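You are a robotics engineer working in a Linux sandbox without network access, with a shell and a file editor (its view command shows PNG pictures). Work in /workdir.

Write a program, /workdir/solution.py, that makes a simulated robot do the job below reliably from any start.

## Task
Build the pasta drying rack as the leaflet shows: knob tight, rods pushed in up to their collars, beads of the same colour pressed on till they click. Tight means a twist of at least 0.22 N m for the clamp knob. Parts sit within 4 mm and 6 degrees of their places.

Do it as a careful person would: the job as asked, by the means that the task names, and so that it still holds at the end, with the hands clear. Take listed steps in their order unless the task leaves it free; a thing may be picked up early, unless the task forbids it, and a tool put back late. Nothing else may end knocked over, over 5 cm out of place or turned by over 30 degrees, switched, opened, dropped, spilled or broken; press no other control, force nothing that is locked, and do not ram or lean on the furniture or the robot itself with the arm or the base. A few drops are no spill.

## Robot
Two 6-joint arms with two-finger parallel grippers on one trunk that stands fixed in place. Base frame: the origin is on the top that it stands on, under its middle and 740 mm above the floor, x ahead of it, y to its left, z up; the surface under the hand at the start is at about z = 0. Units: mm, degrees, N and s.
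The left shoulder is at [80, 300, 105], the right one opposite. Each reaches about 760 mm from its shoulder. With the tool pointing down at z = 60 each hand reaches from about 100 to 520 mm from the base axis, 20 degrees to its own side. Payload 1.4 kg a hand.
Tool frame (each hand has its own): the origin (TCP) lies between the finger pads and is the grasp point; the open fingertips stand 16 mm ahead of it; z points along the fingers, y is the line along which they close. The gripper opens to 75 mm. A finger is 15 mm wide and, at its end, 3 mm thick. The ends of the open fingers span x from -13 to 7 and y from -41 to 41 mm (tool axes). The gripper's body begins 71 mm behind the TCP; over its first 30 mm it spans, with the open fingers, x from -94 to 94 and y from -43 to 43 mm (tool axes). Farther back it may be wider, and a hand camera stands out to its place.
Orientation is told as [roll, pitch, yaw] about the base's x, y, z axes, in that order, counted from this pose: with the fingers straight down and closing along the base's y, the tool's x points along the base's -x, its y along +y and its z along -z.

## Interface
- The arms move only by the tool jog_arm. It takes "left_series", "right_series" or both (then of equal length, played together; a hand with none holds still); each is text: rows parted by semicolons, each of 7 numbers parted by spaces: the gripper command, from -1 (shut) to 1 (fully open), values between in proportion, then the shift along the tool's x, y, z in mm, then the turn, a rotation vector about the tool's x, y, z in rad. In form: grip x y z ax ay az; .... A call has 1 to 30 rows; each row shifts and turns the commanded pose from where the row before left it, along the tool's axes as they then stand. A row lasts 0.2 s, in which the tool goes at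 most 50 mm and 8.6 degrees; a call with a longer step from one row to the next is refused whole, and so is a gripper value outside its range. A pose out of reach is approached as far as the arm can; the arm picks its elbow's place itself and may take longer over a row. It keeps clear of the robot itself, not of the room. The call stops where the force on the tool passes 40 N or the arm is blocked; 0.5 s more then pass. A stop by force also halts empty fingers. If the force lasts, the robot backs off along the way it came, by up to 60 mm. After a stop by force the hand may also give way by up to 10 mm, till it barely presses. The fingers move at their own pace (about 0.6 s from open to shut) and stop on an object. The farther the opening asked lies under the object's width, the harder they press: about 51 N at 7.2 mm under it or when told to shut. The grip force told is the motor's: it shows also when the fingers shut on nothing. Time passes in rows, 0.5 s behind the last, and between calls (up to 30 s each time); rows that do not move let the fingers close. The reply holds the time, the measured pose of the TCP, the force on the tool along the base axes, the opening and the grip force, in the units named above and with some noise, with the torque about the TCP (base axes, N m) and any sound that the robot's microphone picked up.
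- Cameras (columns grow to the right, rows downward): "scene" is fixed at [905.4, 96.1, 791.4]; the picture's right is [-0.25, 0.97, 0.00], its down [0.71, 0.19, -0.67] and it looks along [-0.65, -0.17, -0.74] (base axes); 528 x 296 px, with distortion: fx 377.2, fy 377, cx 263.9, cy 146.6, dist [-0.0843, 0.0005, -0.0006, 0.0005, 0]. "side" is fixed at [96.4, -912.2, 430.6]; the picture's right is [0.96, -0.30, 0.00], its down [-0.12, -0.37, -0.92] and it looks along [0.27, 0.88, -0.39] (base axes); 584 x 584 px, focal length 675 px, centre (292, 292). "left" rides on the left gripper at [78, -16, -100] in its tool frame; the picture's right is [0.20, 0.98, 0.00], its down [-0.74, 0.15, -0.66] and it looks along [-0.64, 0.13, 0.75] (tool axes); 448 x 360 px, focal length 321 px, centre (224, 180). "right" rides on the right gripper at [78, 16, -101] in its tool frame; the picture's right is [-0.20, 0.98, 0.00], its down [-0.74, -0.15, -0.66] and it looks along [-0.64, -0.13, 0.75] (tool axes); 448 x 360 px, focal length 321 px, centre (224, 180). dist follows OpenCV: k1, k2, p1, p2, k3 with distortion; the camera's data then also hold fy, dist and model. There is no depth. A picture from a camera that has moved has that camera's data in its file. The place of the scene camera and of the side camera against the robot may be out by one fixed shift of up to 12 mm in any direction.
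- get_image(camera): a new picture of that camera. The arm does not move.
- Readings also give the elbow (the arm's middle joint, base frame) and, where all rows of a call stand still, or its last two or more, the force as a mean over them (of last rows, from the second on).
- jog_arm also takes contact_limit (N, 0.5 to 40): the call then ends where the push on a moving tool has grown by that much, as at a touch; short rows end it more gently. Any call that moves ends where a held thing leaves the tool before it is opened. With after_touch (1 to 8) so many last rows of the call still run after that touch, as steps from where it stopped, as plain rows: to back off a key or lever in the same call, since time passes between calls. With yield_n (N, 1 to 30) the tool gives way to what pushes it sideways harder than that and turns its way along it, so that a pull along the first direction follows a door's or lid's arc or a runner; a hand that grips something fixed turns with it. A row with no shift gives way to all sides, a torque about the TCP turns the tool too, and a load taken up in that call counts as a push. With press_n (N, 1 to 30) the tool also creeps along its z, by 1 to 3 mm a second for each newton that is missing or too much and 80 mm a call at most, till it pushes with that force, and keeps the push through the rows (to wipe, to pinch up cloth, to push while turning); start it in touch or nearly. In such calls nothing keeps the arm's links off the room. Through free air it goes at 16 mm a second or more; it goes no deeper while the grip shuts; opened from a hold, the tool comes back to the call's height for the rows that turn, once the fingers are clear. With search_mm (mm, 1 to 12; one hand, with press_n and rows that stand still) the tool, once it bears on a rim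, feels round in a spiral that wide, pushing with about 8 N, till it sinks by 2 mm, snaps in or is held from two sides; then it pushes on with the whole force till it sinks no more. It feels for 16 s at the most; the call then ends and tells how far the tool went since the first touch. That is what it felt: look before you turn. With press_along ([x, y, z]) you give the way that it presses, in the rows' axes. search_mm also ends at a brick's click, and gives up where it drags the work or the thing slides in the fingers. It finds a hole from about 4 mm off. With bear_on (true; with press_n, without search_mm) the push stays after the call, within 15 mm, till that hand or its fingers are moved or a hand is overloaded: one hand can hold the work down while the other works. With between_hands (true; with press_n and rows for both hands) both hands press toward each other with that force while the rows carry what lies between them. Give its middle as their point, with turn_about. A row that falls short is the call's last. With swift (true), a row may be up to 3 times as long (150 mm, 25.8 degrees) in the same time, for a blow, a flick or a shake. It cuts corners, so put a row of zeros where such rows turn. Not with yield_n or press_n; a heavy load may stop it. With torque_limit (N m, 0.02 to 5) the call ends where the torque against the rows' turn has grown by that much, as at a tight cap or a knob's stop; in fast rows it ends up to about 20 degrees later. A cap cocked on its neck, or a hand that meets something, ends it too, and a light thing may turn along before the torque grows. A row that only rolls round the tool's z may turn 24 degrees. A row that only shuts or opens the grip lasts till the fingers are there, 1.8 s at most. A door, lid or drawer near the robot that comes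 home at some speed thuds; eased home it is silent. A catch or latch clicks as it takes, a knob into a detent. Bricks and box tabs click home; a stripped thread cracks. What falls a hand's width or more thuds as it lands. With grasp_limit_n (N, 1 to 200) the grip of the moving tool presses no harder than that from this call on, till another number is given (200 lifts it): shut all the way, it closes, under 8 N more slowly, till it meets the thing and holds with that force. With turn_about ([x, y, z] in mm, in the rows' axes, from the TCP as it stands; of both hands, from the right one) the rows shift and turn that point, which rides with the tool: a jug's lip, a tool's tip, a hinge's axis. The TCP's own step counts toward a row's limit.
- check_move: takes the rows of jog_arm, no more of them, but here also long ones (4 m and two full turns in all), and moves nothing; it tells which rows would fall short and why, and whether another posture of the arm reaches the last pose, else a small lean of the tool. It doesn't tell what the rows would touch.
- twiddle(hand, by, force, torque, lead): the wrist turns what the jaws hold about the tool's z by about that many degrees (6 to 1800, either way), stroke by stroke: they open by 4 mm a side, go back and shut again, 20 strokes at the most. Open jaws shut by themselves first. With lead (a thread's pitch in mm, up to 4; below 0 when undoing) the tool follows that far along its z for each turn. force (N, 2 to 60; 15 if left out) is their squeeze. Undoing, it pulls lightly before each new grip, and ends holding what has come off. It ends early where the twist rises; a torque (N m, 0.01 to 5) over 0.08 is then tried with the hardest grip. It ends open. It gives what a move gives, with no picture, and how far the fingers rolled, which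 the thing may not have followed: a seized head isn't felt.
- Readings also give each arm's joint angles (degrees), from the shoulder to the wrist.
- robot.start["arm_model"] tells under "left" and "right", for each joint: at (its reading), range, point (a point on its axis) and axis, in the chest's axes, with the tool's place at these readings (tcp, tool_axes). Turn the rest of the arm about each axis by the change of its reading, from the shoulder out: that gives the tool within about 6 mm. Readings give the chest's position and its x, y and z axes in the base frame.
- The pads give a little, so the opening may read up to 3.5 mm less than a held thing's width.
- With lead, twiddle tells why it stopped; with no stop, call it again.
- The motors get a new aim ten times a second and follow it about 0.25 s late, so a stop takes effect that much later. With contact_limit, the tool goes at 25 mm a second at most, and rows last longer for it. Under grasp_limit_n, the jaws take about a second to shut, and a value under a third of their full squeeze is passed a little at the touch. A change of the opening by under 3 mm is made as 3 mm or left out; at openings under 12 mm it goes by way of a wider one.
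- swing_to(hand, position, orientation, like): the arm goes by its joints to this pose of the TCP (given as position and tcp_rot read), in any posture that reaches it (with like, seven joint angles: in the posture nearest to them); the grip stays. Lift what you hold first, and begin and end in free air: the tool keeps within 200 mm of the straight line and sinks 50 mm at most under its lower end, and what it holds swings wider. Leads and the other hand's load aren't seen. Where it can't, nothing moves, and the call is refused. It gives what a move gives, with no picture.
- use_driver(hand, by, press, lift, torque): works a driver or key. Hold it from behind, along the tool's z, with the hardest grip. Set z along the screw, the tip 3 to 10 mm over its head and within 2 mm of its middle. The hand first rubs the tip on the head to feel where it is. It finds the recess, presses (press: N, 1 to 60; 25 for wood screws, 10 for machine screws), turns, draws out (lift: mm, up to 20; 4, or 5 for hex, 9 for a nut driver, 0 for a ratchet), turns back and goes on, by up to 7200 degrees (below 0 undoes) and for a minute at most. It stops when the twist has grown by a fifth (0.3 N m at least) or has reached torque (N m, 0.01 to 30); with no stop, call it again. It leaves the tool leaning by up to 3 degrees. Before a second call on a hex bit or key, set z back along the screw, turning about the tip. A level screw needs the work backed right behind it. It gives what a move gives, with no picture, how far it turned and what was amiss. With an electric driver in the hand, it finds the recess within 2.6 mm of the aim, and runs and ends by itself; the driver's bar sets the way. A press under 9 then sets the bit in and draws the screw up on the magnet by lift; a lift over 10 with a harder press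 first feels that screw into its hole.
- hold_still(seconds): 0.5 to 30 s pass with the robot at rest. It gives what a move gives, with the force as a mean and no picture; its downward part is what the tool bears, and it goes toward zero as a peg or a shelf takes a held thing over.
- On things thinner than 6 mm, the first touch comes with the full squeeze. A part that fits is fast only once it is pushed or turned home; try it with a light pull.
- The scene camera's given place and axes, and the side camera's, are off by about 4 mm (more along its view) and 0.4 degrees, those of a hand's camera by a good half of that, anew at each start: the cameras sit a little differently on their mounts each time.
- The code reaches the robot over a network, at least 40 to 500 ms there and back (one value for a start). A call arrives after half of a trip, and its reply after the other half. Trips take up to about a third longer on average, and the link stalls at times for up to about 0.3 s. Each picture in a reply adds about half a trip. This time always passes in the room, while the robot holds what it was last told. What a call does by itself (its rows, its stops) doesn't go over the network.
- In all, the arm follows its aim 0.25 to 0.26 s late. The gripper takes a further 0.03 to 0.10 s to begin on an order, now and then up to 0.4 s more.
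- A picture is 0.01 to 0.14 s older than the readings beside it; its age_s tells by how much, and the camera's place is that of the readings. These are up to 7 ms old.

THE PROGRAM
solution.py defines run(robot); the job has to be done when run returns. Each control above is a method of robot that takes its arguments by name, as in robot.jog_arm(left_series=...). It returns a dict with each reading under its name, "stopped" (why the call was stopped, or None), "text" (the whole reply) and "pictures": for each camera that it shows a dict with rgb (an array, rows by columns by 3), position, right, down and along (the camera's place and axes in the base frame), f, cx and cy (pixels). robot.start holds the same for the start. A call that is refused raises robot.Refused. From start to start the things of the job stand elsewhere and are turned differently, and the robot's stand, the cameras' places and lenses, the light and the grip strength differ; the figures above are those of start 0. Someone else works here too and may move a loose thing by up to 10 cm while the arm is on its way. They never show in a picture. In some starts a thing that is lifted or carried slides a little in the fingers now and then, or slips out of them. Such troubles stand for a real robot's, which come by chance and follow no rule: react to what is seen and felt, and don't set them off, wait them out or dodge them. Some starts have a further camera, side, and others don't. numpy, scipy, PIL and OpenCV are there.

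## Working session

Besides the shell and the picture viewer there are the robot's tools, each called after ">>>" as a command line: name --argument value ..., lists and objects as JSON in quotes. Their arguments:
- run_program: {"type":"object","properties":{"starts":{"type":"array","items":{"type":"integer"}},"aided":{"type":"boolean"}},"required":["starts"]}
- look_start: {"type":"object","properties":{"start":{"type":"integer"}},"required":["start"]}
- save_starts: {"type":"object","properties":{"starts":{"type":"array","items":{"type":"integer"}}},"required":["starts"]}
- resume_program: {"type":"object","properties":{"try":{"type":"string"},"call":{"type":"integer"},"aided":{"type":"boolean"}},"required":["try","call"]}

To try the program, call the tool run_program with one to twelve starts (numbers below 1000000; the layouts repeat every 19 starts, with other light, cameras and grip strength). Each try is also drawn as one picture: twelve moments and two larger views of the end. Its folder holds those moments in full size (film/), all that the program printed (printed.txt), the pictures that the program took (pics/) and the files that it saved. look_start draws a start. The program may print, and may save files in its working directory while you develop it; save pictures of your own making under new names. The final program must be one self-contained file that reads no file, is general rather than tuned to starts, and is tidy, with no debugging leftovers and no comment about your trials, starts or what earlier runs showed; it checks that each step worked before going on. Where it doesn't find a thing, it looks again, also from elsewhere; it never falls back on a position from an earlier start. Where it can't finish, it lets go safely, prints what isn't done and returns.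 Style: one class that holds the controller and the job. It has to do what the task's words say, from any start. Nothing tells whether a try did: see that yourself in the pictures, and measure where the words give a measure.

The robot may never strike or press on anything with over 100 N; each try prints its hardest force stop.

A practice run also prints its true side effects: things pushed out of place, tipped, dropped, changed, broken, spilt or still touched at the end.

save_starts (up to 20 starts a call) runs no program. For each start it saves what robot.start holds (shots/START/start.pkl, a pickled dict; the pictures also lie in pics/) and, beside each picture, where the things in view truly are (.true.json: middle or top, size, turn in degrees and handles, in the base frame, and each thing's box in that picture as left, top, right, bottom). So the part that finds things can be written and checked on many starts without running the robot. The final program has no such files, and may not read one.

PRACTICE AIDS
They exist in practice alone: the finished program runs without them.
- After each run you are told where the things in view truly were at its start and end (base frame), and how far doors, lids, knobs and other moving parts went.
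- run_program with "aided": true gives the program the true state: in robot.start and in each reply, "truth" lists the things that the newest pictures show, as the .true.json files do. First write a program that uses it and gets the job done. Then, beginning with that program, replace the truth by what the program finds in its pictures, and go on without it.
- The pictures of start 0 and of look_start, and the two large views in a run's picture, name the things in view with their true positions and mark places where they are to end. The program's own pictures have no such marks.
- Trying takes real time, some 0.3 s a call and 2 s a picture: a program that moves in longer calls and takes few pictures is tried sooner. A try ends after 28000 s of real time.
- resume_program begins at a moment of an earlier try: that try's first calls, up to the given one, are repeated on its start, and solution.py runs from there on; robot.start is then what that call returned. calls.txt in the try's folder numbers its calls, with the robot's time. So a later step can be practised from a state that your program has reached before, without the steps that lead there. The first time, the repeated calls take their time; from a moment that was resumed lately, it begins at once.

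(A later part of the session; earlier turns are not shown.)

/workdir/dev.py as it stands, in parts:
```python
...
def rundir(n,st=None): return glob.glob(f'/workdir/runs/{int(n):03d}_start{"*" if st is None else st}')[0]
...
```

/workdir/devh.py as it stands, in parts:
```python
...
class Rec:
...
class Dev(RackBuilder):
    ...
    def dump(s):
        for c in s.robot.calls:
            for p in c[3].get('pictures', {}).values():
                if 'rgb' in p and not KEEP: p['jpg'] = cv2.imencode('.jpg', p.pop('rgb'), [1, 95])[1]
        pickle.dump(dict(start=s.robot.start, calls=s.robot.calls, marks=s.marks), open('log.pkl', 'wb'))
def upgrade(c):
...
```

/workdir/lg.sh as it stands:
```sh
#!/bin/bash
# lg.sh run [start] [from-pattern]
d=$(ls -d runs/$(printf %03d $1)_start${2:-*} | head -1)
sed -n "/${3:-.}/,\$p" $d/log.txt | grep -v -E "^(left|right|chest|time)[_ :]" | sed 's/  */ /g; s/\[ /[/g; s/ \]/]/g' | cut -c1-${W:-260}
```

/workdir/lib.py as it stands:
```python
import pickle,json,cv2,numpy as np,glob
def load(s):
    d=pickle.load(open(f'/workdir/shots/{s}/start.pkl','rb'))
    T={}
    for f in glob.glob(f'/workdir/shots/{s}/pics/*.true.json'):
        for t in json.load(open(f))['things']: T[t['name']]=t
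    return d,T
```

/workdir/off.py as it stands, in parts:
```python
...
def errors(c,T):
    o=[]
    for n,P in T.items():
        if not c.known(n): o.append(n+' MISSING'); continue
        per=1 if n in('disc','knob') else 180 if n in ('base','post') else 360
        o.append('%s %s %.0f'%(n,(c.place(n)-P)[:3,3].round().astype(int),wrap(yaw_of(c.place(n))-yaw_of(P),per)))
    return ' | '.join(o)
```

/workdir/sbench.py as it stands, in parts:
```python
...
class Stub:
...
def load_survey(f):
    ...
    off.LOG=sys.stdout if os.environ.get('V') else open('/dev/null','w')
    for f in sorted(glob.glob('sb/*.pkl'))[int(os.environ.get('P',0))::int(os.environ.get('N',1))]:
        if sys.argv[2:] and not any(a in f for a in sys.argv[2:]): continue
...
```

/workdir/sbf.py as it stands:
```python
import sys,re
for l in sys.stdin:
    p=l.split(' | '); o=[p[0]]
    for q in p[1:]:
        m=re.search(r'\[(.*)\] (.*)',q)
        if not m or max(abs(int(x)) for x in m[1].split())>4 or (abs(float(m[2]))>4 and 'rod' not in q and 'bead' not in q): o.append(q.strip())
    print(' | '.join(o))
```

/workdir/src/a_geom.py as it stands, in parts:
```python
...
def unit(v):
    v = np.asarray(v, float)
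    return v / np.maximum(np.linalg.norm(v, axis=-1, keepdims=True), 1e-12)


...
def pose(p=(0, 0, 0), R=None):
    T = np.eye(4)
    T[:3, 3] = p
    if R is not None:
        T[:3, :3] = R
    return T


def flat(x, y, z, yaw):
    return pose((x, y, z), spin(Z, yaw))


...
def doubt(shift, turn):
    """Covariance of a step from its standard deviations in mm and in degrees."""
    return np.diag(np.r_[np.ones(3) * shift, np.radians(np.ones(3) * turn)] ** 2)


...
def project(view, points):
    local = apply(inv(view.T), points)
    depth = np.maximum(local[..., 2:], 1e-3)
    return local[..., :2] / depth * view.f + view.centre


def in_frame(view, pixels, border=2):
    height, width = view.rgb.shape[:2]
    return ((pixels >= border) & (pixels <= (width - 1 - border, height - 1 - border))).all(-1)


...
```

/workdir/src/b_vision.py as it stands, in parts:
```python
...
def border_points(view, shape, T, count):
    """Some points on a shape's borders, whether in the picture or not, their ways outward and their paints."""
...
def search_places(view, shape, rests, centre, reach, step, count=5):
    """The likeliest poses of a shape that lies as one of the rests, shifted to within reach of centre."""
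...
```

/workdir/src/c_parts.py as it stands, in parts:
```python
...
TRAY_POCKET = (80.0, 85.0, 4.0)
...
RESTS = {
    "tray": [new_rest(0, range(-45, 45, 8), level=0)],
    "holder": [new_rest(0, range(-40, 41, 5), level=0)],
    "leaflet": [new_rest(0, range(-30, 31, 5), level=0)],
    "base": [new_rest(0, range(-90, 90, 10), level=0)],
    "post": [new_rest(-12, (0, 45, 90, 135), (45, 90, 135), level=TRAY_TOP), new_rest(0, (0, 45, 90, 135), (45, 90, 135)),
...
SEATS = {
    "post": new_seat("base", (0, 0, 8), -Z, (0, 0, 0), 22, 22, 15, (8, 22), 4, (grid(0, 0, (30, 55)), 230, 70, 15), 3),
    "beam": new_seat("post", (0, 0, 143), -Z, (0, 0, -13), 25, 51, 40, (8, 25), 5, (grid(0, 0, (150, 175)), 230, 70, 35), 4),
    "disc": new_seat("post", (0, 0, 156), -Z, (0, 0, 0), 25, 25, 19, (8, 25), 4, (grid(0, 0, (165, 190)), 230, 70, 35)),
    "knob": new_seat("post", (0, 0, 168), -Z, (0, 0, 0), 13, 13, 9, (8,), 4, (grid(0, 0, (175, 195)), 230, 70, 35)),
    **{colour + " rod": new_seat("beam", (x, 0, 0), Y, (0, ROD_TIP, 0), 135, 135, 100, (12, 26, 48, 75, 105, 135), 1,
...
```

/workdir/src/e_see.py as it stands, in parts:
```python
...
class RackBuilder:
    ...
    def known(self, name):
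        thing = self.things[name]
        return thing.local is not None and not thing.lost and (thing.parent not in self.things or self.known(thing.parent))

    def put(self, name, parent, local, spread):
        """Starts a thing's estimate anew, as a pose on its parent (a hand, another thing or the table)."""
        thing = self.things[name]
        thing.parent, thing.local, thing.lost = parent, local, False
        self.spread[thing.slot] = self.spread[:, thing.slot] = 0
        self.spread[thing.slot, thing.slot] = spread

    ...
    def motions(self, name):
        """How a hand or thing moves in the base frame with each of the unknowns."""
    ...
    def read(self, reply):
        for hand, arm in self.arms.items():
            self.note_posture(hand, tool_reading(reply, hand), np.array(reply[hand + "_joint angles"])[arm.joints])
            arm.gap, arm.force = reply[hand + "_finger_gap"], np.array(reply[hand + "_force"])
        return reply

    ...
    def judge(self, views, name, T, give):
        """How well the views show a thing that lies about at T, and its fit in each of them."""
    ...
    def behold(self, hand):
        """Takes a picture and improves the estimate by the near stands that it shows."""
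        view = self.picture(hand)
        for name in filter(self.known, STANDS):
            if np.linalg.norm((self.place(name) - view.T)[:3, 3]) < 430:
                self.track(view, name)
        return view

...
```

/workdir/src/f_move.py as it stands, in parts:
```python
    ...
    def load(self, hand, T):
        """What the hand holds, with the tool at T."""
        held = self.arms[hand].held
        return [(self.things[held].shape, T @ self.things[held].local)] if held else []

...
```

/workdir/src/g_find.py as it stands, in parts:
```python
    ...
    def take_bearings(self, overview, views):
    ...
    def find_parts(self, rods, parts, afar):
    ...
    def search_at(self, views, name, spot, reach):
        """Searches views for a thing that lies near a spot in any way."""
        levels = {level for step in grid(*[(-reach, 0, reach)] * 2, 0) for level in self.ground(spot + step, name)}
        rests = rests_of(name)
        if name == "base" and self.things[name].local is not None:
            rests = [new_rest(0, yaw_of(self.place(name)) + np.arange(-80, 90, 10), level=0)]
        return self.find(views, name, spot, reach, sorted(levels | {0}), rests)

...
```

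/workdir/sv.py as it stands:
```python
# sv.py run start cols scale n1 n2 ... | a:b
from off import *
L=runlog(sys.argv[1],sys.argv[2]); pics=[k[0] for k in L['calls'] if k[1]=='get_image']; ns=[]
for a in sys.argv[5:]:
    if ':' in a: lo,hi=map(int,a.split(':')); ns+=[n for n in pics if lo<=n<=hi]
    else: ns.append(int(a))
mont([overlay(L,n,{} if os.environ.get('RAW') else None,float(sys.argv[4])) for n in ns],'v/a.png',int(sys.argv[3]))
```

```bash
cd /workdir && cat > t52.py <<'E'
# t52.py run start ckpt from upto name truth_x truth_y : replay single-view searches around where the camera looks
from sbench import *
import off
d=rundir(sys.argv[1],sys.argv[2]); L=pickle.load(open(d+'/log.pkl','rb'))
n0,dd=pickle.load(open(d+'/ck_%s.pkl'%sys.argv[3],'rb')); c=Dev.__new__(Dev); c.__dict__.update(dd); upgrade(c); st=Stub(L['start']); c.robot=Rec(st,n0); c.marks={}
name=sys.argv[6]; P=np.array([float(sys.argv[7]),float(sys.argv[8]),15])
off.LOG=open('/dev/null','w')
for n,kk,kw,r in L['calls'][n0:int(sys.argv[5])]:
    if kk=='jog_arm': c.read(r); c.robot.n+=1
    elif kw['camera']!='scene':
        if n<int(sys.argv[4]): c.robot.n+=1; continue
        for p in r['pictures'].values():
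            if 'jpg' in p: p['rgb']=cv2.imdecode(p['jpg'],1)
        st.next=r; t=time.time()
        v=c.behold(kw['camera']); px=project(v,P)
        dirn=v.T[:3,:3]@unit((0,(130-180)/321,1)); spot=(v.T[:3,3]+dirn*(20-v.T[2,3])/dirn[2])*(1,1,0)
        c.things[name].lost=True
        ok=c.search_at([v],name,spot,150); c.things[name].lost=True
        print(n,kw['camera'][0],spot[:2].round(),'px',px.round() if in_frame(v,px) else '-',ok,sorted(c.worths)[::-1][:2],'%.0fs'%(time.time()-t),flush=True)
E
./lg.sh 37 104 | grep -E 'FAIL|CHECKPOINT' | head -12;  ./lg.sh 37 104 | grep -B4 -E 'FAIL' | grep PIC; (timeout 560 python3 t52.py 37 104 start_knob 0 185 knob 540 235 > t52a.txt 2>&1 & timeout 560 python3 t52.py 37 104 start_knob 185 230 knob 540 235 > t52b.txt 2>&1; wait); cat t52a.txt t52b.txt
```

```text
=== CHECKPOINT survey 0
=== CHECKPOINT fit_post 31
=== CHECKPOINT fit_beam 57
=== CHECKPOINT fit_disc 132
=== CHECKPOINT start_knob 158
!!! FAIL the knob is nowhere to be seen
!!! FAIL the knob is nowhere to be seen
!!! FAIL the knob is nowhere to be seen
!!! FAIL the knob is nowhere to be seen
!!! FAIL the knob is not where it was
=== CHECKPOINT tighten_knob 540
=== CHECKPOINT fit_blue rod 677
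#229 t718 PIC right
#305 t1167 PIC right
#383 t1605 PIC right
#455 t2040 PIC right
#511 t2286 PIC left
161 l [332. 195.] px [278. 249.] False [(0.39, [326, 77, 9], -90, 70), (0.3, [330, 53, 30], 0, 180)] 14s
163 l [304. 150.] px [347. 247.] False [(0.34, [286, 96, 32], -120, 90), (0.33, [286, 96, 25], -120, 70)] 12s
165 l [306. 301.] px [ 68. 222.] False [(0.27, [296, 283, 16], 0, 0), (0.18, [354, 255, 32], 0, 90)] 8s
167 l [449. 155.] px [313. 187.] False [(0.3, [537, 239, 30], 0, 180), (0.18, [453, 93, 9], -60, 70)] 11s
169 l [449. 299.] px [146. 186.] True [(0.72, [540, 237, 30], 0, 180), (0.72, [540, 237, 30], 0, 180)] 8s
171 l [153. 149.] px [184. 307.] False [(0.33, [257, 217, 25], -150, 70), (0.28, [261, 209, 25], 180, 70)] 12s
174 r [302.  -1.] px [202. 281.] False [(0.44, [422, 67, 25], 180, 70), (0.42, [382, 67, 25], 0, 70)] 12s
177 r [155. 302.] px - False [(0.34, [65, 208, 9], 180, 70), (0.3, [219, 208, 0], 0, 0)] 7s
179 r [453.   8.] px [297. 193.] True [(0.46, [411, 64, 16], 30, 90), (0.45, [412, 65, 16], 33, 90)] 11s
181 r [439.  80.] px [157. 233.] False [(0.22, [357, 54, 30], 0, 180), (0.18, [353, 22, 30], 0, 0)] 11s
184 l [304. 451.] px - False [(0.27, [360, 409, 9], 30, 70), (0.23, [360, 571, 30], 0, 180)] 8s
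187 r [149.  -2.] px [101. 298.] False [(0.36, [201, 102, 32], -90, 90), (0.35, [201, 66, 32], 90, 90)] 14s
190 l [600. 153.] px [320.  84.] True [(0.73, [539, 236, 30], 0, 180), (0.73, [539, 236, 30], 0, 180)] 7s
192 l [453. 451.] px - False [(0.31, [419, 313, 16], 0, 0), (0.28, [431, 309, 0], 0, 0)] 5s
194 l [598. 304.] px [156.  63.] False [(0.44, [552, 242, 16], 180, 90), (0.43, [552, 242, 9], 180, 70)] 7s
196 l [154. 454.] px - False [(0.24, [64, 392, 16], -30, 90), (0.19, [64, 392, 9], -30, 70)] 7s
199 r [599.  -4.] px - False [(0.0, [683, -54, 30], 0, 180), (0.0, [683, -58, 9], 0, 70)] 6s
201 r [ 303. -149.] px [378. 285.] False [(0.31, [241, -263, 8], 0, 0), (0.22, [245, -239, 38], 0, 180)] 10s
203 r [ 449. -147.] px - False [(0.26, [387, -221, 8], 0, 0), (0.19, [403, -249, 38], 0, 180)] 10s
206 l [599. 449.] px - False [(0.39, [703, 359, 9], 180, 70), (0.3, [667, 323, 16], -60, 90)] 5s
209 r [ 152. -149.] px [427. 306.] False [(0.31, [152, -61, 9], -60, 70), (0.29, [152, -89, 16], 60, 90)] 8s
211 r [ 597. -148.] px - False [(0.0, [697, -222, 9], 180, 70), (0.0, [681, -230, 16], 150, 90)] 5s
213 r [ 302. -298.] px - False [(0.46, [247, -414, 9], 5, 70), (0.46, [244, -412, 9], 0, 70)] 5s
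215 r [ 449. -300.] px - False [(0.33, [383, -232, 8], 0, 0), (0.22, [359, -398, 8], 0, 0)] 5s
218 l [ 151. -307.] px - False [(0.33, [279, -251, 17], 0, 70), (0.31, [283, -255, 17], 30, 70)] 5s
221 r [ 596. -303.] px - False [(0.25, [594, -243, 0], 0, 0), (0.12, [586, -239, 30], 0, 180)] 5s
223 r [ 304. -447.] px - False [(0.42, [242, -407, 17], 0, 70), (0.37, [242, -411, 9], 0, 70)] 5s
225 r [ 448. -453.] px - False [(0.16, [418, -409, 8], 0, 0), (0.15, [410, -413, 38], 0, 180)] 6s
227 r [ 152. -450.] px - False [(0.3, [260, -430, 0], 0, 0), (0.3, [260, -434, 8], 0, 0)] 7s
229 r [ 596. -454.] px - False [(0.17, [664, -390, 0], 0, 0), (0.16, [648, -390, 9], 0, 70)] 7s
```

```bash
cd /workdir && RAW=1 python3 sv.py 37 104 2 1.5 167 169 190 194
```

```text
(no output)
```

View /workdir/v/a.png

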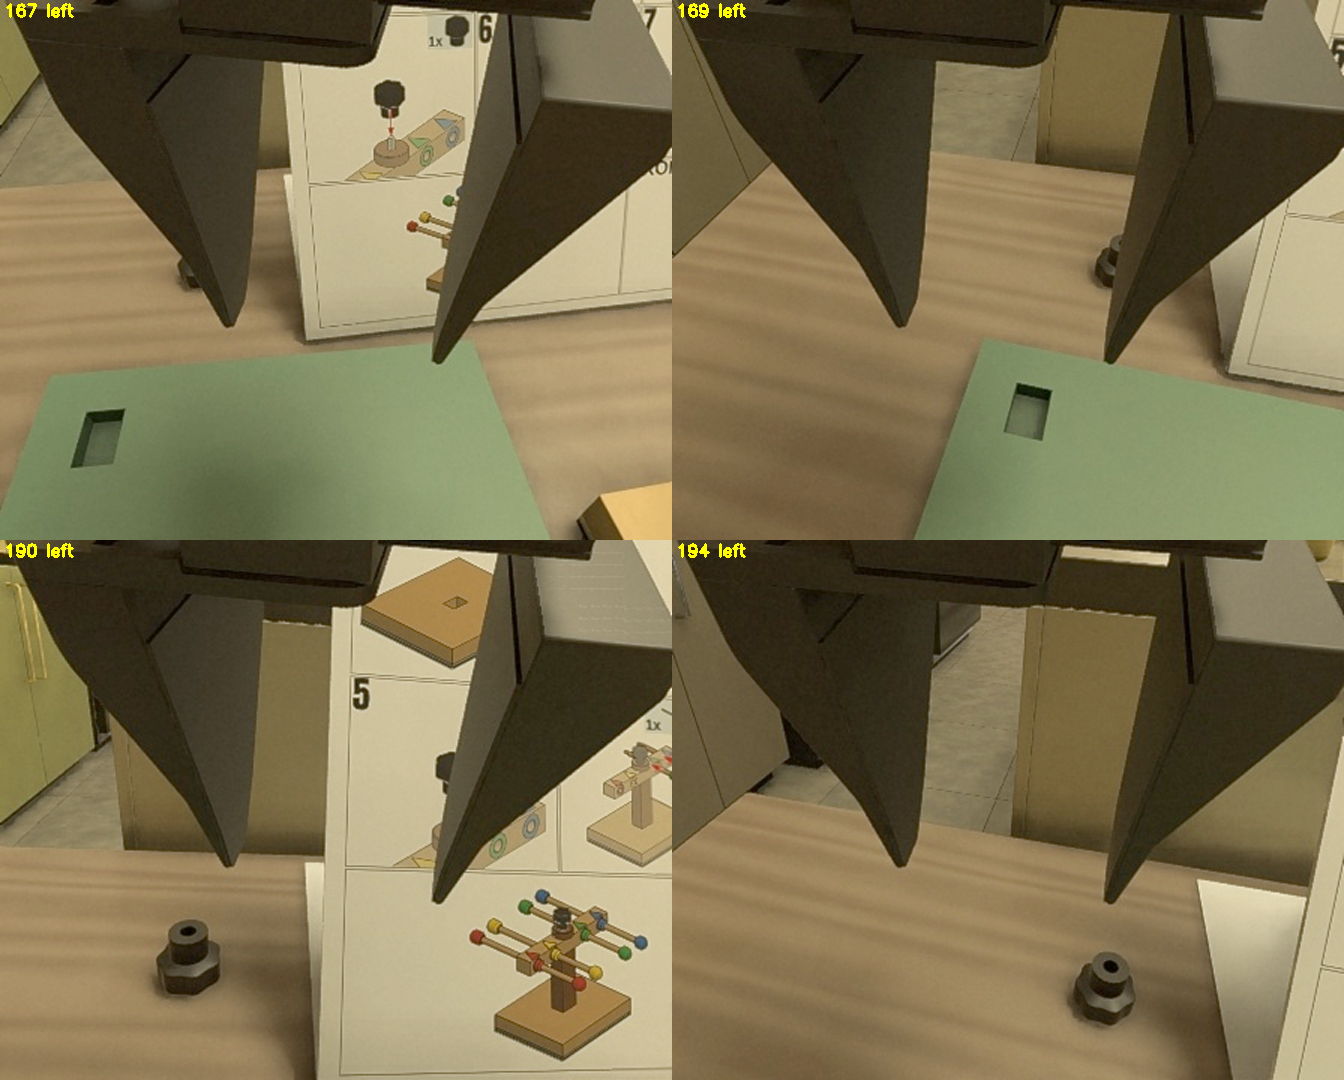

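```bash
cd /workdir && cat > t53.py <<'E'
from sbench import *
import off
d=rundir('37','104'); L=pickle.load(open(d+'/log.pkl','rb'))
n0,dd=pickle.load(open(d+'/ck_start_knob.pkl','rb')); c=Dev.__new__(Dev); c.__dict__.update(dd); upgrade(c); st=Stub(L['start']); c.robot=Rec(st,n0); c.marks={}
name='knob'
off.LOG=open('/dev/null','w')
for n,kk,kw,r in L['calls'][n0:194]:
    if kk=='jog_arm': c.read(r); c.robot.n+=1
    elif kw['camera']!='scene':
        for p in r['pictures'].values():
            if 'jpg' in p: p['rgb']=cv2.imdecode(p['jpg'],1)
        st.next=r
        v=c.behold(kw['camera'])
sh=c.things[name].shape
v.sway=c.motions(v.camera); c.worths=[]
for i,rest in enumerate(RESTS['knob']):
    g=search_places(v,sh,[flat(0,0,0,t)@rest.T for t in rest.turns],np.array([600,300,0.]),150,4)
    print(i,[(round(s,2),T[:3,3].round().tolist()) for s,T in g])
T=flat(540,236,0,0)@RESTS['knob'][2].T
g=search_places(v,sh,[flat(0,0,0,0)@RESTS['knob'][2].T],np.array([540,236,0.]),30,4); print(g[0][0],g[0][1][:3,3])
print(c.judge([v],name,g[0][1],(0.3,.1))[0])
pts,outs,paints=border_points(v,sh,g[0][1],60)
im=cv2.cvtColor((v.paints[...,4]*255).astype(np.uint8),cv2.COLOR_GRAY2BGR); im=cv2.resize(im,None,fx=3,fy=3,interpolation=cv2.INTER_NEAREST)
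for p in project(v,pts-2.8*outs): cv2.circle(im,tuple((p*3+1).astype(int)),2,(0,0,255),-1)
for p in project(v,pts+2.8*outs): cv2.circle(im,tuple((p*3+1).astype(int)),2,(0,255,0),-1)
cv2.imwrite('v/a.png',im[::-1,::-1])
E
python3 t53.py
```

```text
0 [(np.float32(0.65), [530.0, 238.0, 0.0]), (np.float32(0.59), [636.0, 396.0, 0.0]), (np.float32(0.43), [652.0, 226.0, 0.0]), (np.float32(0.11), [598.0, 392.0, 0.0])]
1 [(np.float32(0.66), [550.0, 230.0, 16.0]), (np.float32(0.63), [550.0, 242.0, 16.0]), (np.float32(0.61), [530.0, 254.0, 16.0]), (np.float32(0.6), [522.0, 226.0, 16.0]), (np.float32(0.59), [518.0, 246.0, 16.0])]
2 [(np.float32(0.64), [534.0, 242.0, 30.0]), (np.float32(0.35), [644.0, 400.0, 30.0]), (np.float32(0.34), [632.0, 226.0, 30.0]), (np.float32(0.13), [598.0, 376.0, 30.0])]
3 [(np.float32(0.65), [550.0, 242.0, 9.0]), (np.float32(0.63), [546.0, 230.0, 9.0]), (np.float32(0.61), [538.0, 222.0, 9.0]), (np.float32(0.59), [624.0, 388.0, 9.0]), (np.float32(0.59), [526.0, 226.0, 9.0])]
0.6378368 [534. 242.  30.]
0.3944420430881782
```

View /workdir/v/a.png

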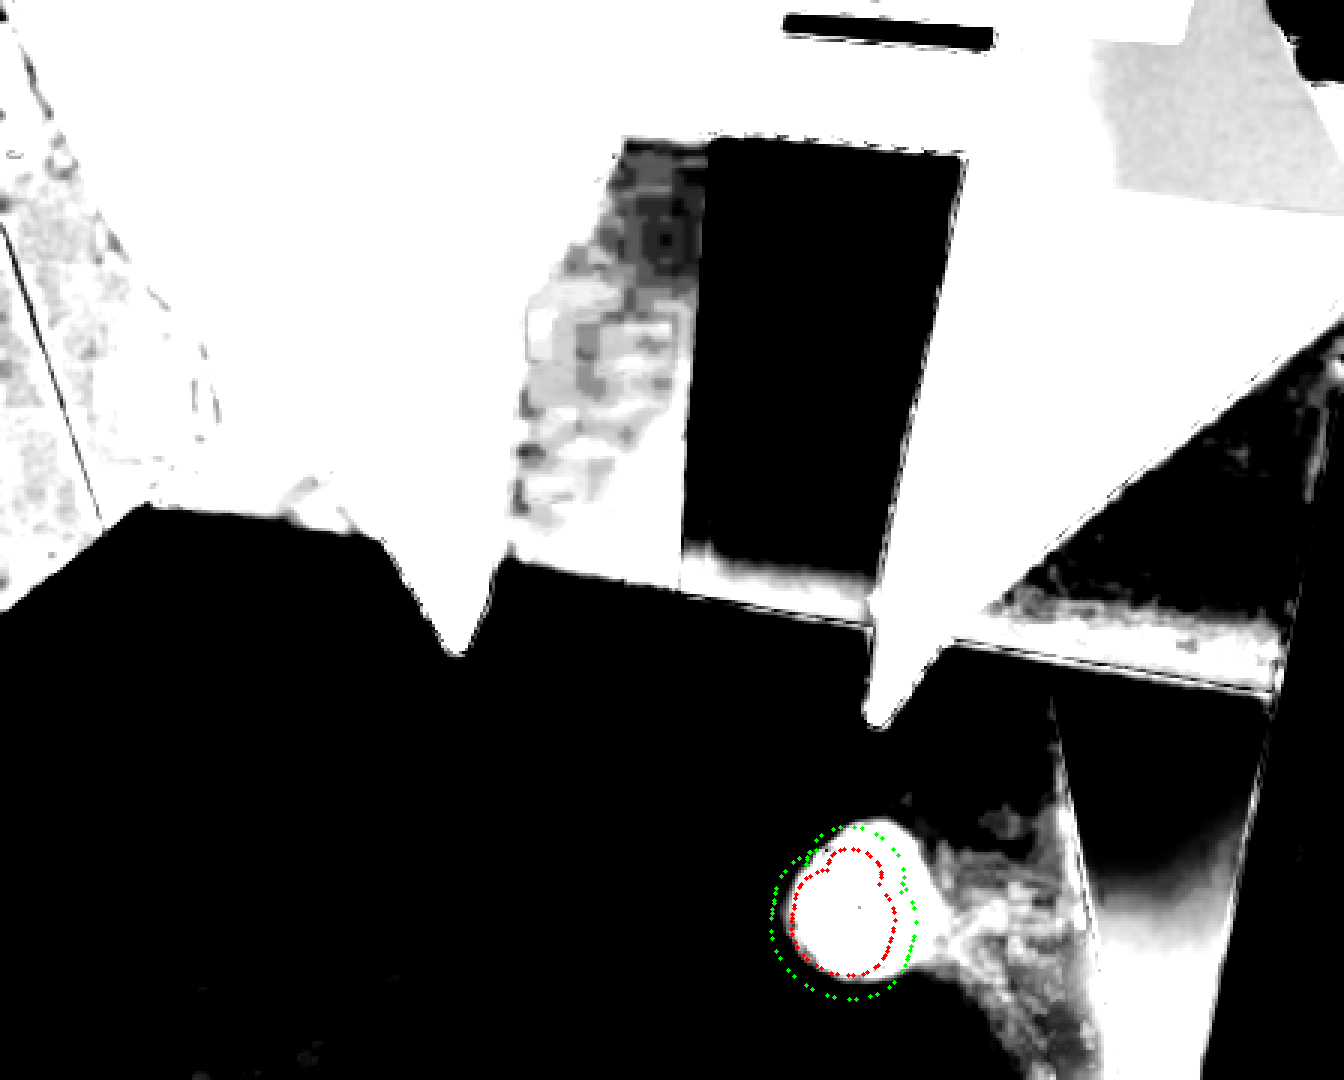

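```bash
cd /workdir && for f in t49.py t50.py t51.py pm.py; do echo "--- $f"; cat $f; done
```

```text
--- t49.py
from bench import *
import copy
from multiprocessing import Pool
def get(j):
    out=[]; old=Dev.track; last={}
    def track(s,view,n,*a,**k):
        r=old(s,view,n,*a,**k); L=inv(view.T)@s.place(n)
        if r and view.hand and (n,view.hand) not in last or r and view.hand and size_of(offset(last[n,view.hand],L))@(1,2)>8:
            last[n,view.hand]=L; v=copy.copy(view); v.paints=v.paints.astype(np.float16); v.coarse=None; v.smooth=None; v.paints=None
            out.append((v,s.place(n),s.blockers(view,n),n,n in s.holdings()))
        return r
    Dev.track=track; bench(*j); Dev.track=old; return out
if __name__=='__main__':
    with Pool(2) as p: R=p.map(get,[(33,24,'fit_post','fit_bead_red bead'),(33,28,'fit_post','check_blue rod'),(33,33,'fit_post','check_blue rod'),(33,41,'fit_post','fit_bead_blue bead')])
    S=sum(R,[]); pickle.dump(S,open('v/sight33.pkl','wb'))
    from collections import Counter; print(Counter(s[3].split()[-1] for s in S))
--- t50.py
from bench import *
def prep(v):
    v.smooth=cv2.GaussianBlur(v.rgb.astype(np.float32),(0,0),.6); v.paints=paint_maps(v.rgb); return v
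def refit(S,make,p0,fixed=(),rounds=3,swell=.5):
    p=dict(p0); keys=[k for k in p if k not in fixed]; poses=[s[1] for s in S]
    for it in range(rounds):
        H=np.zeros((len(keys),)*2); b=np.zeros(len(keys)); ms=[]; shapes={}; sw=[]; res=[]
        for i,(v,T,bl,n,held) in enumerate(S):
            if n not in shapes: shapes[n]=(make(n,**p),[make(n,**{**p,k:p[k]+.01}) for k in keys])
            sh,alts=shapes[n]; prep(v)
            f=fit_edges(v,sh,poses[i],S[i][1],doubt(3,2),bl,4)
            if f is not None and f.count>=30:
                poses[i]=T=f.T; e=outline(v,sh,T,bl); w,st,pl=edge_profiles(v,e,3); vo=w/(1+(pl/1.5)**2)**2; j=vo.argmax(1); r=np.arange(len(j)); wt=vo[r,j]; y=pl[r,j]
                A=np.c_[edge_slopes(v,T,e),e.borders]; eye=apply(inv(T),v.T[:3,3]); B=[]
                for a in alts:
                    P=visible_edges(a,eye)[0]; d=np.linalg.norm(P[None]-e.points[:,None],axis=2); k=d.argmin(1); good=d.min(1)<.05
                    B.append(good*((project(v,apply(T,P[k]))-e.pixels)*e.normals).sum(1)/.01)
                Pi=block_diag(np.linalg.inv(doubt(3,2)),swell**-2); g=A.T@(wt*y)+Pi@np.r_[offset(T,S[i][1]),0]
                B=np.array(B).T; N=np.linalg.inv(A.T@(A*wt[:,None])+Pi); AB=A.T@(B*wt[:,None])
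                H+=B.T@(B*wt[:,None])-AB.T@N@AB; b+=B.T@(wt*y)-AB.T@N@g; ms.append(f.match); sw.append((N@g)[6]); res.append(np.sqrt((wt*(y-A@N@g)**2).sum()/wt.sum()))
            v.smooth=v.paints=None
        d=np.linalg.solve(H+np.eye(len(keys))*.5,b); sd=np.sqrt(np.diag(np.linalg.inv(H+np.eye(len(keys))*.5)))
        for k,x in zip(keys,d): p[k]+=x
        print(len(ms),'match %.3f res %.3f swell %.2f+-%.2f'%(np.mean(ms),np.mean(res),np.mean(sw),np.std(sw)),{k:round(float(p[k]),2) for k in keys})
    print(sd)
def load(name,every=1): return [s for s in pickle.load(open('v/sight33.pkl','rb')) if s[3].split()[-1]==name][::every]
def post(n,a,b,r,rh,na,nb,nr,sh,nt,top,sr):
    s=new_shape('brown'); add_box(s,'brown',(-13.4,-9,0),(13.4,9,POST_FOOT)); add_box(s,'brown',(-a,-b,POST_FOOT),(a,b,sh),r)
    add_box(s,'brown',(-na,-nb,sh),(na,nb,nt),nr,False); add_lathe(s,'any',Z,[(nt,sr),(top-.7,sr),(top,sr-.6)],[2]); return s
def beam(n,l,w,h,r,ring_,hole,back,tx,ty):
    s=new_shape('wood'); add_box(s,'wood',(-l,-w,-h),(l,w,h),r); add_outline(s,'wood',rectangle(13.2,8.2,h),Z,inside=False)
    for colour,x in HOLES.items():
        add_outline(s,colour,[(x-tx,-ty,h),(x+tx,-ty,h),(x,ty,h)],Z); add_circle(s,colour,np.array([x,-w,0]),-Y,ring_)
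        add_circle(s,'any',np.array([x,-w,0]),-Y,hole); add_circle(s,'wood',np.array([x,w,0]),Y,back,inside=False)
    return s
if __name__=='__main__':
    if sys.argv[1]=='post': refit(load('post',2),post,dict(a=17.8,b=12.9,r=1.5,rh=1.,na=12.5,nb=7.9,nr=.5,sh=130.3,nt=155.,top=181.,sr=3.6),['top'])
    if sys.argv[1]=='beam': refit(load('beam',2),beam,dict(l=108.,w=15.,h=13.,r=1.,ring_=11.1,hole=5.2,back=5.2,tx=11.1,ty=12.1))
--- t51.py
from t50 import *
def base(n,a,b,r,rv,top,lo):
    s=new_shape('wood'); add_box(s,'wood',(-a,-b,lo),(a,b,top),True,(r,r,rv)); add_outline(s,'wood',rectangle(14.2,9.2,top),Z,inside=False); return s
def tray(n,a,r,top):
    s=new_shape('tray'); add_box(s,'tray',(-a,-a,0),(a,a,top),True,(r,r,r)); return s
def holder(n,a,b,r,top,ra,ry,rw,rt):
    s=new_shape('tray'); add_box(s,'tray',(-a,-b,0),(a,b,top),True,(r,r,r))
    for y in (-ry,ry): add_box(s,'tray',(-ra,y-rw,top),(ra,y+rw,rt),False,(r,r,r))
    return s
def bead(n,e0,r0,c0,R,c1,e1,r1,bore):
    colour=n.split()[0]; s=new_shape(colour); add_lathe(s,colour,Y,[(-e0,r0),(-c0,R),(c1,R),(e1,r1)],[0],[1,2,3]); add_circle(s,colour,-e0*Y,-Y,bore,inside=False); return s
def rod(n,tr,tip,sh,r,c0,c1,cr,h0,hr0,h1,hR,h2,h3,hr3):
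    colour=n.split()[0]; s=new_shape('wood')
    add_lathe(s,'wood',Y,[(sh,tr),(tip-1,tr),(tip,tr-.8)],[2]); add_lathe(s,'wood',Y,[(c1,r),(sh,r)],[1]); add_lathe(s,'wood',Y,[(h3,r),(c0,r)])
    add_lathe(s,colour,Y,[(c0,cr),(c1,cr)],[0,1]); add_lathe(s,colour,Y,[(h0,hr0),(h1,hR),(h2,hR),(h3,hr3)],soft=range(4)); return s
w=sys.argv[1]
if w=='post': refit(load('post'),post,dict(a=18,b=13,r=2.5,rh=2.,na=12.7,nb=8,nr=1,sh=130.5,nt=155.4,top=181.,sr=3.55),['top','a','b','nb'],3)
if w=='base': refit(load('base'),base,dict(a=95,b=75,r=1.,rv=1,top=30.,lo=3.),['a'])
if w=='tray': refit(load('tray',4),tray,dict(a=120,r=1.,top=16),['a'])
if w=='holder': refit(load('holder',3),holder,dict(a=100,b=140,r=.5,top=8,ra=95,ry=75,rw=4.8,rt=24),['b'])
if w=='bead': refit(load('bead'),bead,dict(e0=10.8,r0=7.7,c0=6.7,R=10.7,c1=6.3,e1=10.5,r1=7.4,bore=4.5),['e1'],3,.1)
if w=='rod': refit(load('rod',2),rod,dict(tr=3.7,tip=120,sh=107.6,r=5,c0=-23,c1=-15,cr=9,h0=-118.7,hr0=6.3,h1=-113.1,hR=10.65,h2=-103.5,h3=-97.7,hr3=6),['c1'],3,.1)
--- pm.py
# pm.py paint run:start:n ...
from off import *
C={};ims=[]
for a in sys.argv[2:]:
    r,s,n=a.split(':')
    if (r,s) not in C: C={(r,s):runlog(r,s)}
    c=[c for c in C[r,s]['calls'] if c[0]==int(n)][0]; v=new_view(c[3]['pictures'][c[2]['camera']])
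    ims+=[np.vstack([v.rgb[::-1,::-1,::-1],np.repeat((255*v.paints[::-1,::-1,PAINTS.index(sys.argv[1]),None]).astype(np.uint8),3,2)])]
mont(ims,'v/a.png',4)
```

```bash
cd /workdir && python3 sbench.py make; ls sb | wc -l; ls sb | tr '\n' ' '; mkdir -p kb; cat > kbench.py <<'E'
# cache the state after the survey, with the parts views, for knob search tests
from sbench import *
import off
off.LOG=open('/dev/null','w')
for f in sorted(glob.glob('sb/*.pkl'))[int(os.environ.get('P',0))::int(os.environ.get('N',1))]:
    if os.path.exists('kb/'+f[3:]): continue
    try:
        c,ov,views,rods,parts,T=load_survey(f); t=time.process_time()
        c.take_bearings(ov,views); c.put('post','tray',pose(TRAY_POCKET),doubt(0,0)); c.things['post'].lost=True; c.find_parts(rods,parts,[ov]+views['left'])
    except Exception as e: print(f,'ERR',repr(e)); continue
    print(f[3:-4],'%.0fs'%(time.process_time()-t),errors(c,T) if T else 'notruth '+' '.join(n for n in SEATS if not c.known(n)),flush=True)
    for v in parts+views['left']: v.paints=v.coarse=v.smooth=None
    pickle.dump(({k:v for k,v in c.__dict__.items() if k not in('robot','marks')},parts,views['left'],T),open('kb/'+f[3:],'wb'))
E
(P=0 N=2 python3 kbench.py > kb0.txt 2>&1 & P=1 N=2 python3 kbench.py > kb1.txt 2>&1; wait); cat kb0.txt kb1.txt | python3 sbf.py
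```

```text
37
030_start5.pkl 031_start20.pkl 031_start29.pkl 031_start38.pkl 031_start47.pkl 033_start24.pkl 033_start28.pkl 033_start33.pkl 033_start41.pkl 035_start21.pkl 035_start25.pkl 035_start26.pkl 035_start30.pkl 035_start35.pkl 035_start39.pkl 035_start57.pkl 035_start60.pkl 036_start76.pkl 036_start78.pkl 036_start79.pkl 036_start83.pkl 036_start84.pkl 036_start85.pkl 036_start90.pkl 036_start92.pkl 037_start100.pkl 037_start101.pkl 037_start102.pkl 037_start103.pkl 037_start104.pkl 037_start105.pkl 037_start106.pkl 037_start107.pkl 037_start108.pkl 037_start109.pkl 037_start110.pkl 037_start111.pkl 
Still running in the background as job /tmp/bash_jobs.1000/0f485b703f8b (pid 12778).
```

```bash
cd /workdir && W=230 ./lg.sh 37 106 | grep -n -E 'FAIL|STEP|stopped' | cut -c1-230
```

```text
2:=== STEP survey t0 cpu2 02:33:02
107:=== STEP fit_post t64 cpu71 02:40:02
155:=== STEP fit_beam t139 cpu78 02:41:53
220:=== STEP fit_disc t213 cpu84 02:43:45
276:=== STEP start_knob t258 cpu88 02:44:39
318:=== STEP tighten_knob t295 cpu90 02:45:19
440:#257 t568 r 19r {'torque_limit': 0.3} d[-2.5 0.4 0.6] at[369.8 -98.1 200.] dq[0. 0. 0. 0. 0. 0.] F[-2.3 -0.7 -2.4] M[0.01, -0.02, -0.08] g32.2 stopped in row 5 (right hand): the torque grew by the amount asked; the commanded p
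479:=== STEP fit_blue rod t614 cpu96 02:52:03
546:=== STEP fit_green rod t672 cpu105 02:53:44
626:=== STEP fit_yellow rod t748 cpu115 02:55:49
699:=== STEP fit_red rod t804 cpu121 02:57:12
772:=== STEP fit_bead_blue bead t861 cpu127 02:58:29
875:=== STEP fit_bead_green bead t944 cpu147 03:01:34
955:#502 t1002 l 4r d[-3. 9.2 -0.5] at[399.7 38.3 162.7] dq[0. 0. 0. 0. 0. 0.] F[0.8 1.2 1.1] M[-0.01, 0.04, 0.04] g19.6 stops so far: 1 | stopped in row 4 (left hand): the arm was blocked; the commanded pose is now the measured o
956:#502 t1002 r 3r d[0.6 -3.6 -1.4] at[420. -168.5 146.8] dq[0. 0. 0. 0. 0. 0.] F[0.6 -1.9 1.6] M[-0.12, 0.11, 0.02] g8.6 stops so far: 1 | stopped in row 4 (left hand): the arm was blocked; the commanded pose is now the measured
959:!!! FAIL the green bead did not click
1038:#537 t1064 l 5r d[-1. 5.6 -1.7] at[402.3 33.2 163.8] dq[0. 0. 0. 0. 0. 0.] F[-0.2 0.3 -0.7] M[0.08, 0.05, 0.11] g19.6 heard: snap | stops so far: 2 | stopped in row 5 (left hand): the arm was blocked; the commanded pose is no
1039:#537 t1064 r 3r d[0.9 -2.3 -0.9] at[417.8 -166.9 146.4] dq[0. 0. 0. 0. 0. 0.] F[0.8 -2.1 1.2] M[0.1, 0.03, -0.02] g8.6 heard: snap | stops so far: 2 | stopped in row 5 (left hand): the arm was blocked; the commanded pose is n
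1062:=== STEP fit_bead_yellow bead t1077 cpu166 03:06:19
1143:#583 t1136 l 5r d[-1.7 3.7 0.6] at[318.7 23.8 167.5] dq[0. 0. 0. 0. 0. 0.] F[0.7 0.2 -1.] M[0.08, 0.07, 0.05] g19.6 heard: snap | stops so far: 3 | stopped in row 5 (left hand): the arm was blocked; the commanded pose is now 
1144:#583 t1136 r 3r d[-0.9 -2.5 -0.3] at[336.3 -176.9 148.7] dq[0. 0. 0. 0. 0. 0.] F[-0.1 -1.7 -0.7] M[0.07, 0.0, -0.04] g8.8 heard: snap | stops so far: 3 | stopped in row 5 (left hand): the arm was blocked; the commanded pose i
1167:=== STEP fit_bead_red bead t1150 cpu175 03:09:06
1288:=== STEP check_blue rod t1249 cpu188 03:12:57
1298:=== STEP check_green rod t1256 cpu189 03:13:04
1308:=== STEP check_yellow rod t1259 cpu189 03:13:08
1318:=== STEP check_red rod t1262 cpu190 03:13:12
1328:=== STEP park_left t1264 cpu191 03:13:15
1332:=== STEP park_right t1264 cpu191 03:13:15
```

```bash
cd /workdir && W=200 ./lg.sh 37 110 | grep -B42 -A30 'did not click' | cut -c1-200
```

```text
#561 t1058 l 2r d[-1.8 -2.4 0.] at[200.7 85.3 167.] dq[0.5 0.2 -0.3 -0.3 0.2 0.5] F[0.6 0.4 0.2] M[0.0, -0.02, -0.02] g19.5 
#562 t1060 l 7r d[-0. -3.6 -0.4] at[200.7 81.7 166.5] dq[0.6 0.4 -0.6 -2.1 -0.2 0.6] F[-0.8 2.9 -1.6] M[-0.07, 0.02, -0.01] g19.5 
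 ADV yellow bead 10 False aside [0. 0. 0.] from [-0.5 15.5 0.] to [-1.7 12.9 -0.4]
#563 t1062 l 5r d[0.1 8.2 -1.6] at[200.8 89.9 164.9] dq[0.2 -0.3 -0.2 0.1 -0.4 0.1] F[0.4 -1.4 1.6] M[0.03, -0.02, 0.04] g19.5 
#564 t1062 PIC right
 base True m0.89 n98 d[-0.6 0.4 0.] [0. 0.2 0.1] -> [271.3 -33.9 0.3] y14.1 t0.5
 post True m0.78 n35 d[0. 0.1 0.] [-0. 0. 0.1] -> [271.3 -34.1 8.3] y15.5 t0.6
 beam True m0.80 n164 d[-0.2 0. -0.4] [0.4 -0.2 0.2] -> [272.7 -34.7 151.2] y13.6 t0.8
 yellow rod True m0.76 n72 d[-0.3 -0.4 -0.] [-0.2 -0. -0.] -> [233.3 -47.2 150.9] y13.4 t1.3
#565 t1062 PIC left
 base True m0.80 n171 d[0.3 -0.7 0.3] [-0.3 -0. -0.] -> [271.5 -34.1 0.3] y14.1 t0.4
 post True m0.83 n39 d[-0.2 -0. -0.] [0. -0.1 0.3] -> [271.4 -34.3 8.3] y15.6 t0.5
 yellow rod True m0.68 n62 d[0.3 -0. 0.] [-0. 0. 0.] -> [233.4 -47.3 150.9] y13.4 t1.2
 yellow bead True m0.67 n28 d[0.2 0.5 0.1] [0.1 -0. -0.1] -> [201.1 87.9 152.3] y13.1 t1.4
#566 t1064 l 3r d[1.6 -4.4 -0.2] at[202.2 85.9 164.5] dq[-0. 0.1 -0.7 0.3 -0.5 0.1] F[-1.1 1.1 -0.2] M[0.0, -0.06, 0.05] g19.5 
#567 t1065 l 2r d[-1. -0.2 2.4] at[201.2 85.7 166.9] dq[0.4 0.2 -0.6 0.3 -0.1 0.2] F[-3.2 2.7 -2.9] M[-0.02, -0.04, 0.04] g19.5 
#568 t1066 l 4r d[1.5 -3.5 1.] at[202.7 82.2 167.8] dq[0.3 0.1 -0.3 -0.3 0.2 0.2] F[0.8 -1.8 1.7] M[0.02, 0.03, -0.05] g19.5 
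#570 t1079 l 58r d[3.4 -7.2 1.6] at[206.1 75. 169.4] dq[0.2 -0.5 0.2 -0.8 -0. 0.4] F[1.2 -0.4 0.6] M[0.06, 0.06, 0.02] g19.5 
 RUB yellow bead 1.5 from [0.3 12.3 1.2] to [1.9 3.8 2.4]
#571 t1081 l 6r d[-0.3 -1.2 0.6] at[205.8 73.8 170.] dq[0.3 -0.2 -0.2 -0.3 0.2 0.6] F[-0.8 1.7 -2.1] M[0.02, -0.03, -0.04] g19.5 
#572 t1081 PIC right
 base True m0.91 n98 d[-0.3 0.3 0.3] [0. 0.2 0.] -> [271.2 -33.7 0.3] y14.1 t0.5
 post True m0.66 n39 d[0. -0. 0.] [0.2 0.4 0.1] -> [271.3 -34. 8.3] y15.7 t0.8
 beam True m0.80 n159 d[0.9 0.5 0.1] [0.1 0.4 -0.9] -> [274.1 -34.1 151.2] y12.8 t1.3
 yellow rod True m0.76 n74 d[-0. -0.3 0.1] [-0.1 -0. -0.2] -> [234.7 -47. 151.6] y13.3 t1.4
#573 t1081 PIC left
 base True m0.82 n176 d[-0.2 -0.8 0.5] [-0.4 -0.3 -0.2] -> [271.4 -34.2 0.3] y14.0 t0.8
 post True m0.89 n37 d[-0.1 0. 0.] [0. -0.1 0.2] -> [271.4 -34.4 8.4] y15.5 t0.9
 beam True m0.85 n39 d[0.2 0.2 0.1] [-0.1 0. 0.2] -> [274. -34.3 151.2] y12.9 t1.2
 yellow rod True m0.88 n29 d[-0. -0. -0.] [-0. -0. -0.] -> [234.7 -47.2 151.5] y13.3 t1.4
 yellow bead True m0.66 n26 d[-0.2 -0.5 -0.7] [0.5 0. -0.1] -> [206.1 72.1 157.4] y13.4 t2.3
 ADV yellow bead 10 True aside [1.9 0. 2.4] from [1.9 3.8 2.4] to [-0.5 3.8 3.]
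#574 t1084 l 2r d[-0.8 -0.9 0.] at[205. 73.4 169.7] dq[0.1 0.1 -0.9 -3.8 -1.1 0.2] F[-0.9 4.4 -0.8] M[-0.01, -0.02, -0.01] g19.5 
#574 t1084 r 2r d[-0.4 -0.2 0.5] at[252.7 -122.8 149.6] dq[1.3 0.4 0.4 -2.9 -2.3 1.1] F[2.3 -2.2 3.7] M[-0.01, 0.01, 0.0] g8.7 
#575 t1086 l 4r d[-0.4 -1.2 -0.1] at[204.6 72.2 169.6] dq[0.5 -0.1 -1. -9.6 -2.1 0.1] F[-2.8 8.4 -2.4] M[0.04, -0.04, -0.01] g19.5 
#575 t1086 r 3r d[-0.3 1.3 -0.3] at[252.4 -121.5 149.3] dq[2. 0.3 0.2 -5.4 -5.4 0.8] F[2.3 -8.2 1.7] M[0.1, 0.06, 0.01] g8.7 
#576 t1087 l 4r d[0.7 -0.7 0.1] at[205.3 71.5 169.7] dq[0.8 0. -1.5 -14.5 -2.8 0.2] F[-3.8 11.4 -0.2] M[0.07, 0.04, -0.04] g19.5 
#576 t1087 r 3r d[0.2 0.9 0.1] at[252.5 -120.6 149.4] dq[2.4 0.3 -0.4 -7.6 -8.6 0.5] F[0.5 -11.9 -0.3] M[0.08, -0.09, 0.04] g8.7 
#577 t1088 l 4r d[0.2 -0.1 0.2] at[205.5 71.3 169.9] dq[1.1 0.1 -1.8 -16.9 -3.8 0.4] F[-4.5 12.3 -1.5] M[0.1, -0.02, -0.02] g19.5 left hand out of reach, approached as far as the arm can: row 3 (row 3
#577 t1088 r 2r d[0.8 1.6 0.7] at[253.3 -119.1 150.1] dq[2.8 0. -0.2 -9.7 -11. 0.6] F[0.4 -13.8 -0.1] M[0.03, -0.04, -0.03] g8.7 left hand out of reach, approached as far as the arm can: row 3 (row 3:
#578 t1091 l 12r d[0.7 4. 0.1] at[206.2 75.3 170.] dq[0.2 -0.5 0.2 -0.1 -0. 0.5] F[-0.8 1.1 -2.6] M[-0.07, 0.01, -0.07] g19.5 
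#578 t1091 r 10r d[-0.6 -3.3 0.2] at[252.8 -122.3 150.3] dq[0.7 0.2 0.6 -0.4 0.4 0.6] F[0.8 0.8 1.7] M[0.05, 0.03, -0.05] g8.7 
!!! FAIL the yellow bead did not click
=== RECOVER
 TRUTH 
#579 t1092 l 1r d[-0.5 0.6 0.3] at[205.7 76. 170.3] dq[0.3 -0.4 0. -0. 0.3 0.5] F[0.4 3.1 -3.] M[-0.05, 0.02, 0.03] g19.5 
#579 t1092 r 1r d[0.2 -0.4 0.] at[252.9 -122.7 150.3] dq[0.8 -0.2 0.8 -0.5 0.6 1.1] F[0.6 0.8 0.1] M[0.05, -0.02, -0.01] g8.7 
#580 t1094 l 5r d[-0.8 9.5 2.1] at[204.9 85.5 172.5] dq[0.4 -0.6 0.5 -0.1 0.2 0.4] F[0.2 -0.5 1.5] M[-0.04, 0.01, -0.01] g19.5 
#581 t1096 l 5r d[-0.5 12.5 2.8] at[204.4 98. 175.2] dq[0.5 -0.4 0.5 -0.5 -0.2 0.6] F[0.1 -1. 0.4] M[0.0, -0.01, 0.01] g19.5 
#582 t1097 l 5r d[-0.9 11.7 2.4] at[203.5 109.8 177.6] dq[0.3 -0.5 0.5 -0.4 -0.3 0.4] F[0.7 -1.2 1.1] M[0.05, -0.03, 0.06] g19.5 
#583 t1098 r 1r d[-0.5 -0.4 -0.1] at[252.2 -123.2 150.] dq[0.6 -0.1 0.7 -0.4 0.6 0.8] F[1.2 0.5 0.6] M[-0.03, -0.05, 0.07] g8.7 
#584 t1099 r 1r d[-0.3 -0.5 -0.4] at[252. -123.7 149.5] dq[0.8 -0.2 0.8 -0.6 0.6 1.] F[-0.2 0.2 0.6] M[0.01, 0.0, -0.01] g38.7 
#585 t1101 r 7r d[-3.5 -17.8 39.4] at[248.5 -141.5 188.9] dq[0.5 -0.3 0.4 -0.3 -0. 0.3] F[-2.5 -1.1 -3.1] M[0.03, -0.04, -0.04] g38.7 
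#586 t1106 r 18r d[0.5 -191.1 16.7] at[249. -332.6 205.6] dq[0.3 -0.5 0.6 0.1 0.5 1.] F[-0.9 1.4 -1.] M[0.02, -0.01, -0.01] g38.7 
#587 t1107 l 3r d[-4.1 3.2 -14.4] at[199.3 113.2 163.1] dq[0.7 -0.7 0.4 -0.7 -0.2 0.9] F[1.5 -0.8 1.8] M[0.04, 0.02, 0.01] g19.5 
#588 t1109 r 1r d[0. -0. 0.1] at[249. -332.6 205.7] dq[0.3 -0.5 0.6 0.1 0.5 1.] F[-0.5 0.3 -0.6] M[0.04, 0.0, 0.02] g38.7 
#589 t1114 r 18r d[-0.1 182.9 -4.2] at[248.9 -149.7 201.5] dq[1.4 -0.3 0.8 -0.9 0.1 0.9] F[0.6 -1.3 -0.3] M[0.0, -0.01, 0.0] g38.7 
#590 t1114 PIC right
 base True m0.94 n78 d[0.6 1.4 1.] [0.3 0.3 0.1] -> [271.4 -33.2 0.1] y14.0 t0.3
 post True m0.90 n47 d[-0. 0.2 -0.] [0. 0.2 0.] -> [271.6 -33.1 8.1] y15.5 t0.4
 beam True m0.72 n278 d[0.5 -0.4 0.4] [0.3 0.3 0.2] -> [272.9 -33.5 151.2] y13.0 t0.6
 yellow rod True m0.77 n249 d[-0. 0.1 1.2] [1.1 0.1 0.2] -> [232.8 -46.1 151.9] y13.2 t1.4
 yellow bead True m0.71 n67 d[-0.5 0.3 0.3] [-0.5 0.1 -0.1] -> [199.9 110.4 150.5] y12.8 t0.7
#591 t1116 r 7r d[-0.7 18. -31.2] at[249.2 -130.4 169.1] dq[1. -0. 1. -0.8 0.4 1.2] F[-0.8 -0.9 -0.5] M[-0.07, 0.01, -0.04] g38.7 
#592 t1116 PIC right
 base True m0.91 n74 d[1.2 -0.9 0.7] [0. -0.1 -0.2] -> [272. -33.6 0.1] y14.0 t0.5
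 post True m0.94 n26 d[0.2 -0.2 0.] [0. 0. -0.3] -> [272.1 -33.6 8.1] y15.4 t0.5
 beam True m0.66 n199 d[0.2 -0.6 -0.1] [0.4 0.1 -0.2] -> [273.5 -34. 151.2] y12.9 t0.7
 yellow rod True m0.71 n240 d[0.2 -0.4 0.4] [0.6 0. 0.1] -> [233.4 -46.3 152.] y13.1 t1.7
 yellow bead True m0.73 n44 d[-0.3 0.1 0.2] [-0.3 0. -0.1] -> [200. 110.4 150.5] y12.9 t0.6
#593 t1122 r 5r d[-0.3 2.4 -16.6] at[249.4 -126.8 151.6] dq[1.1 0.5 0.7 -1. 0.6 1.2] F[1.4 0.8 2.3] M[-0.03, 0.0, -0.03] g38.7 
#594 t1123 r 2r d[-0.2 2.6 -2.4] at[249.2 -124.1 149.2] dq[0.9 0.4 0.2 -0.9 0.5 0.9] F[-1.8 -2.3 -1.6] M[-0.01, 0.06, 0.01] g38.7 
#595 t1124 r 2r d[1.9 -0.2 -0.1] at[251.1 -124.3 149.1] dq[0.8 0.1 0.5 -1. 0.6 0.9] F[-2.2 -1.1 -2.2] M[0.01, -0.03, -0.01] g38.7 
```

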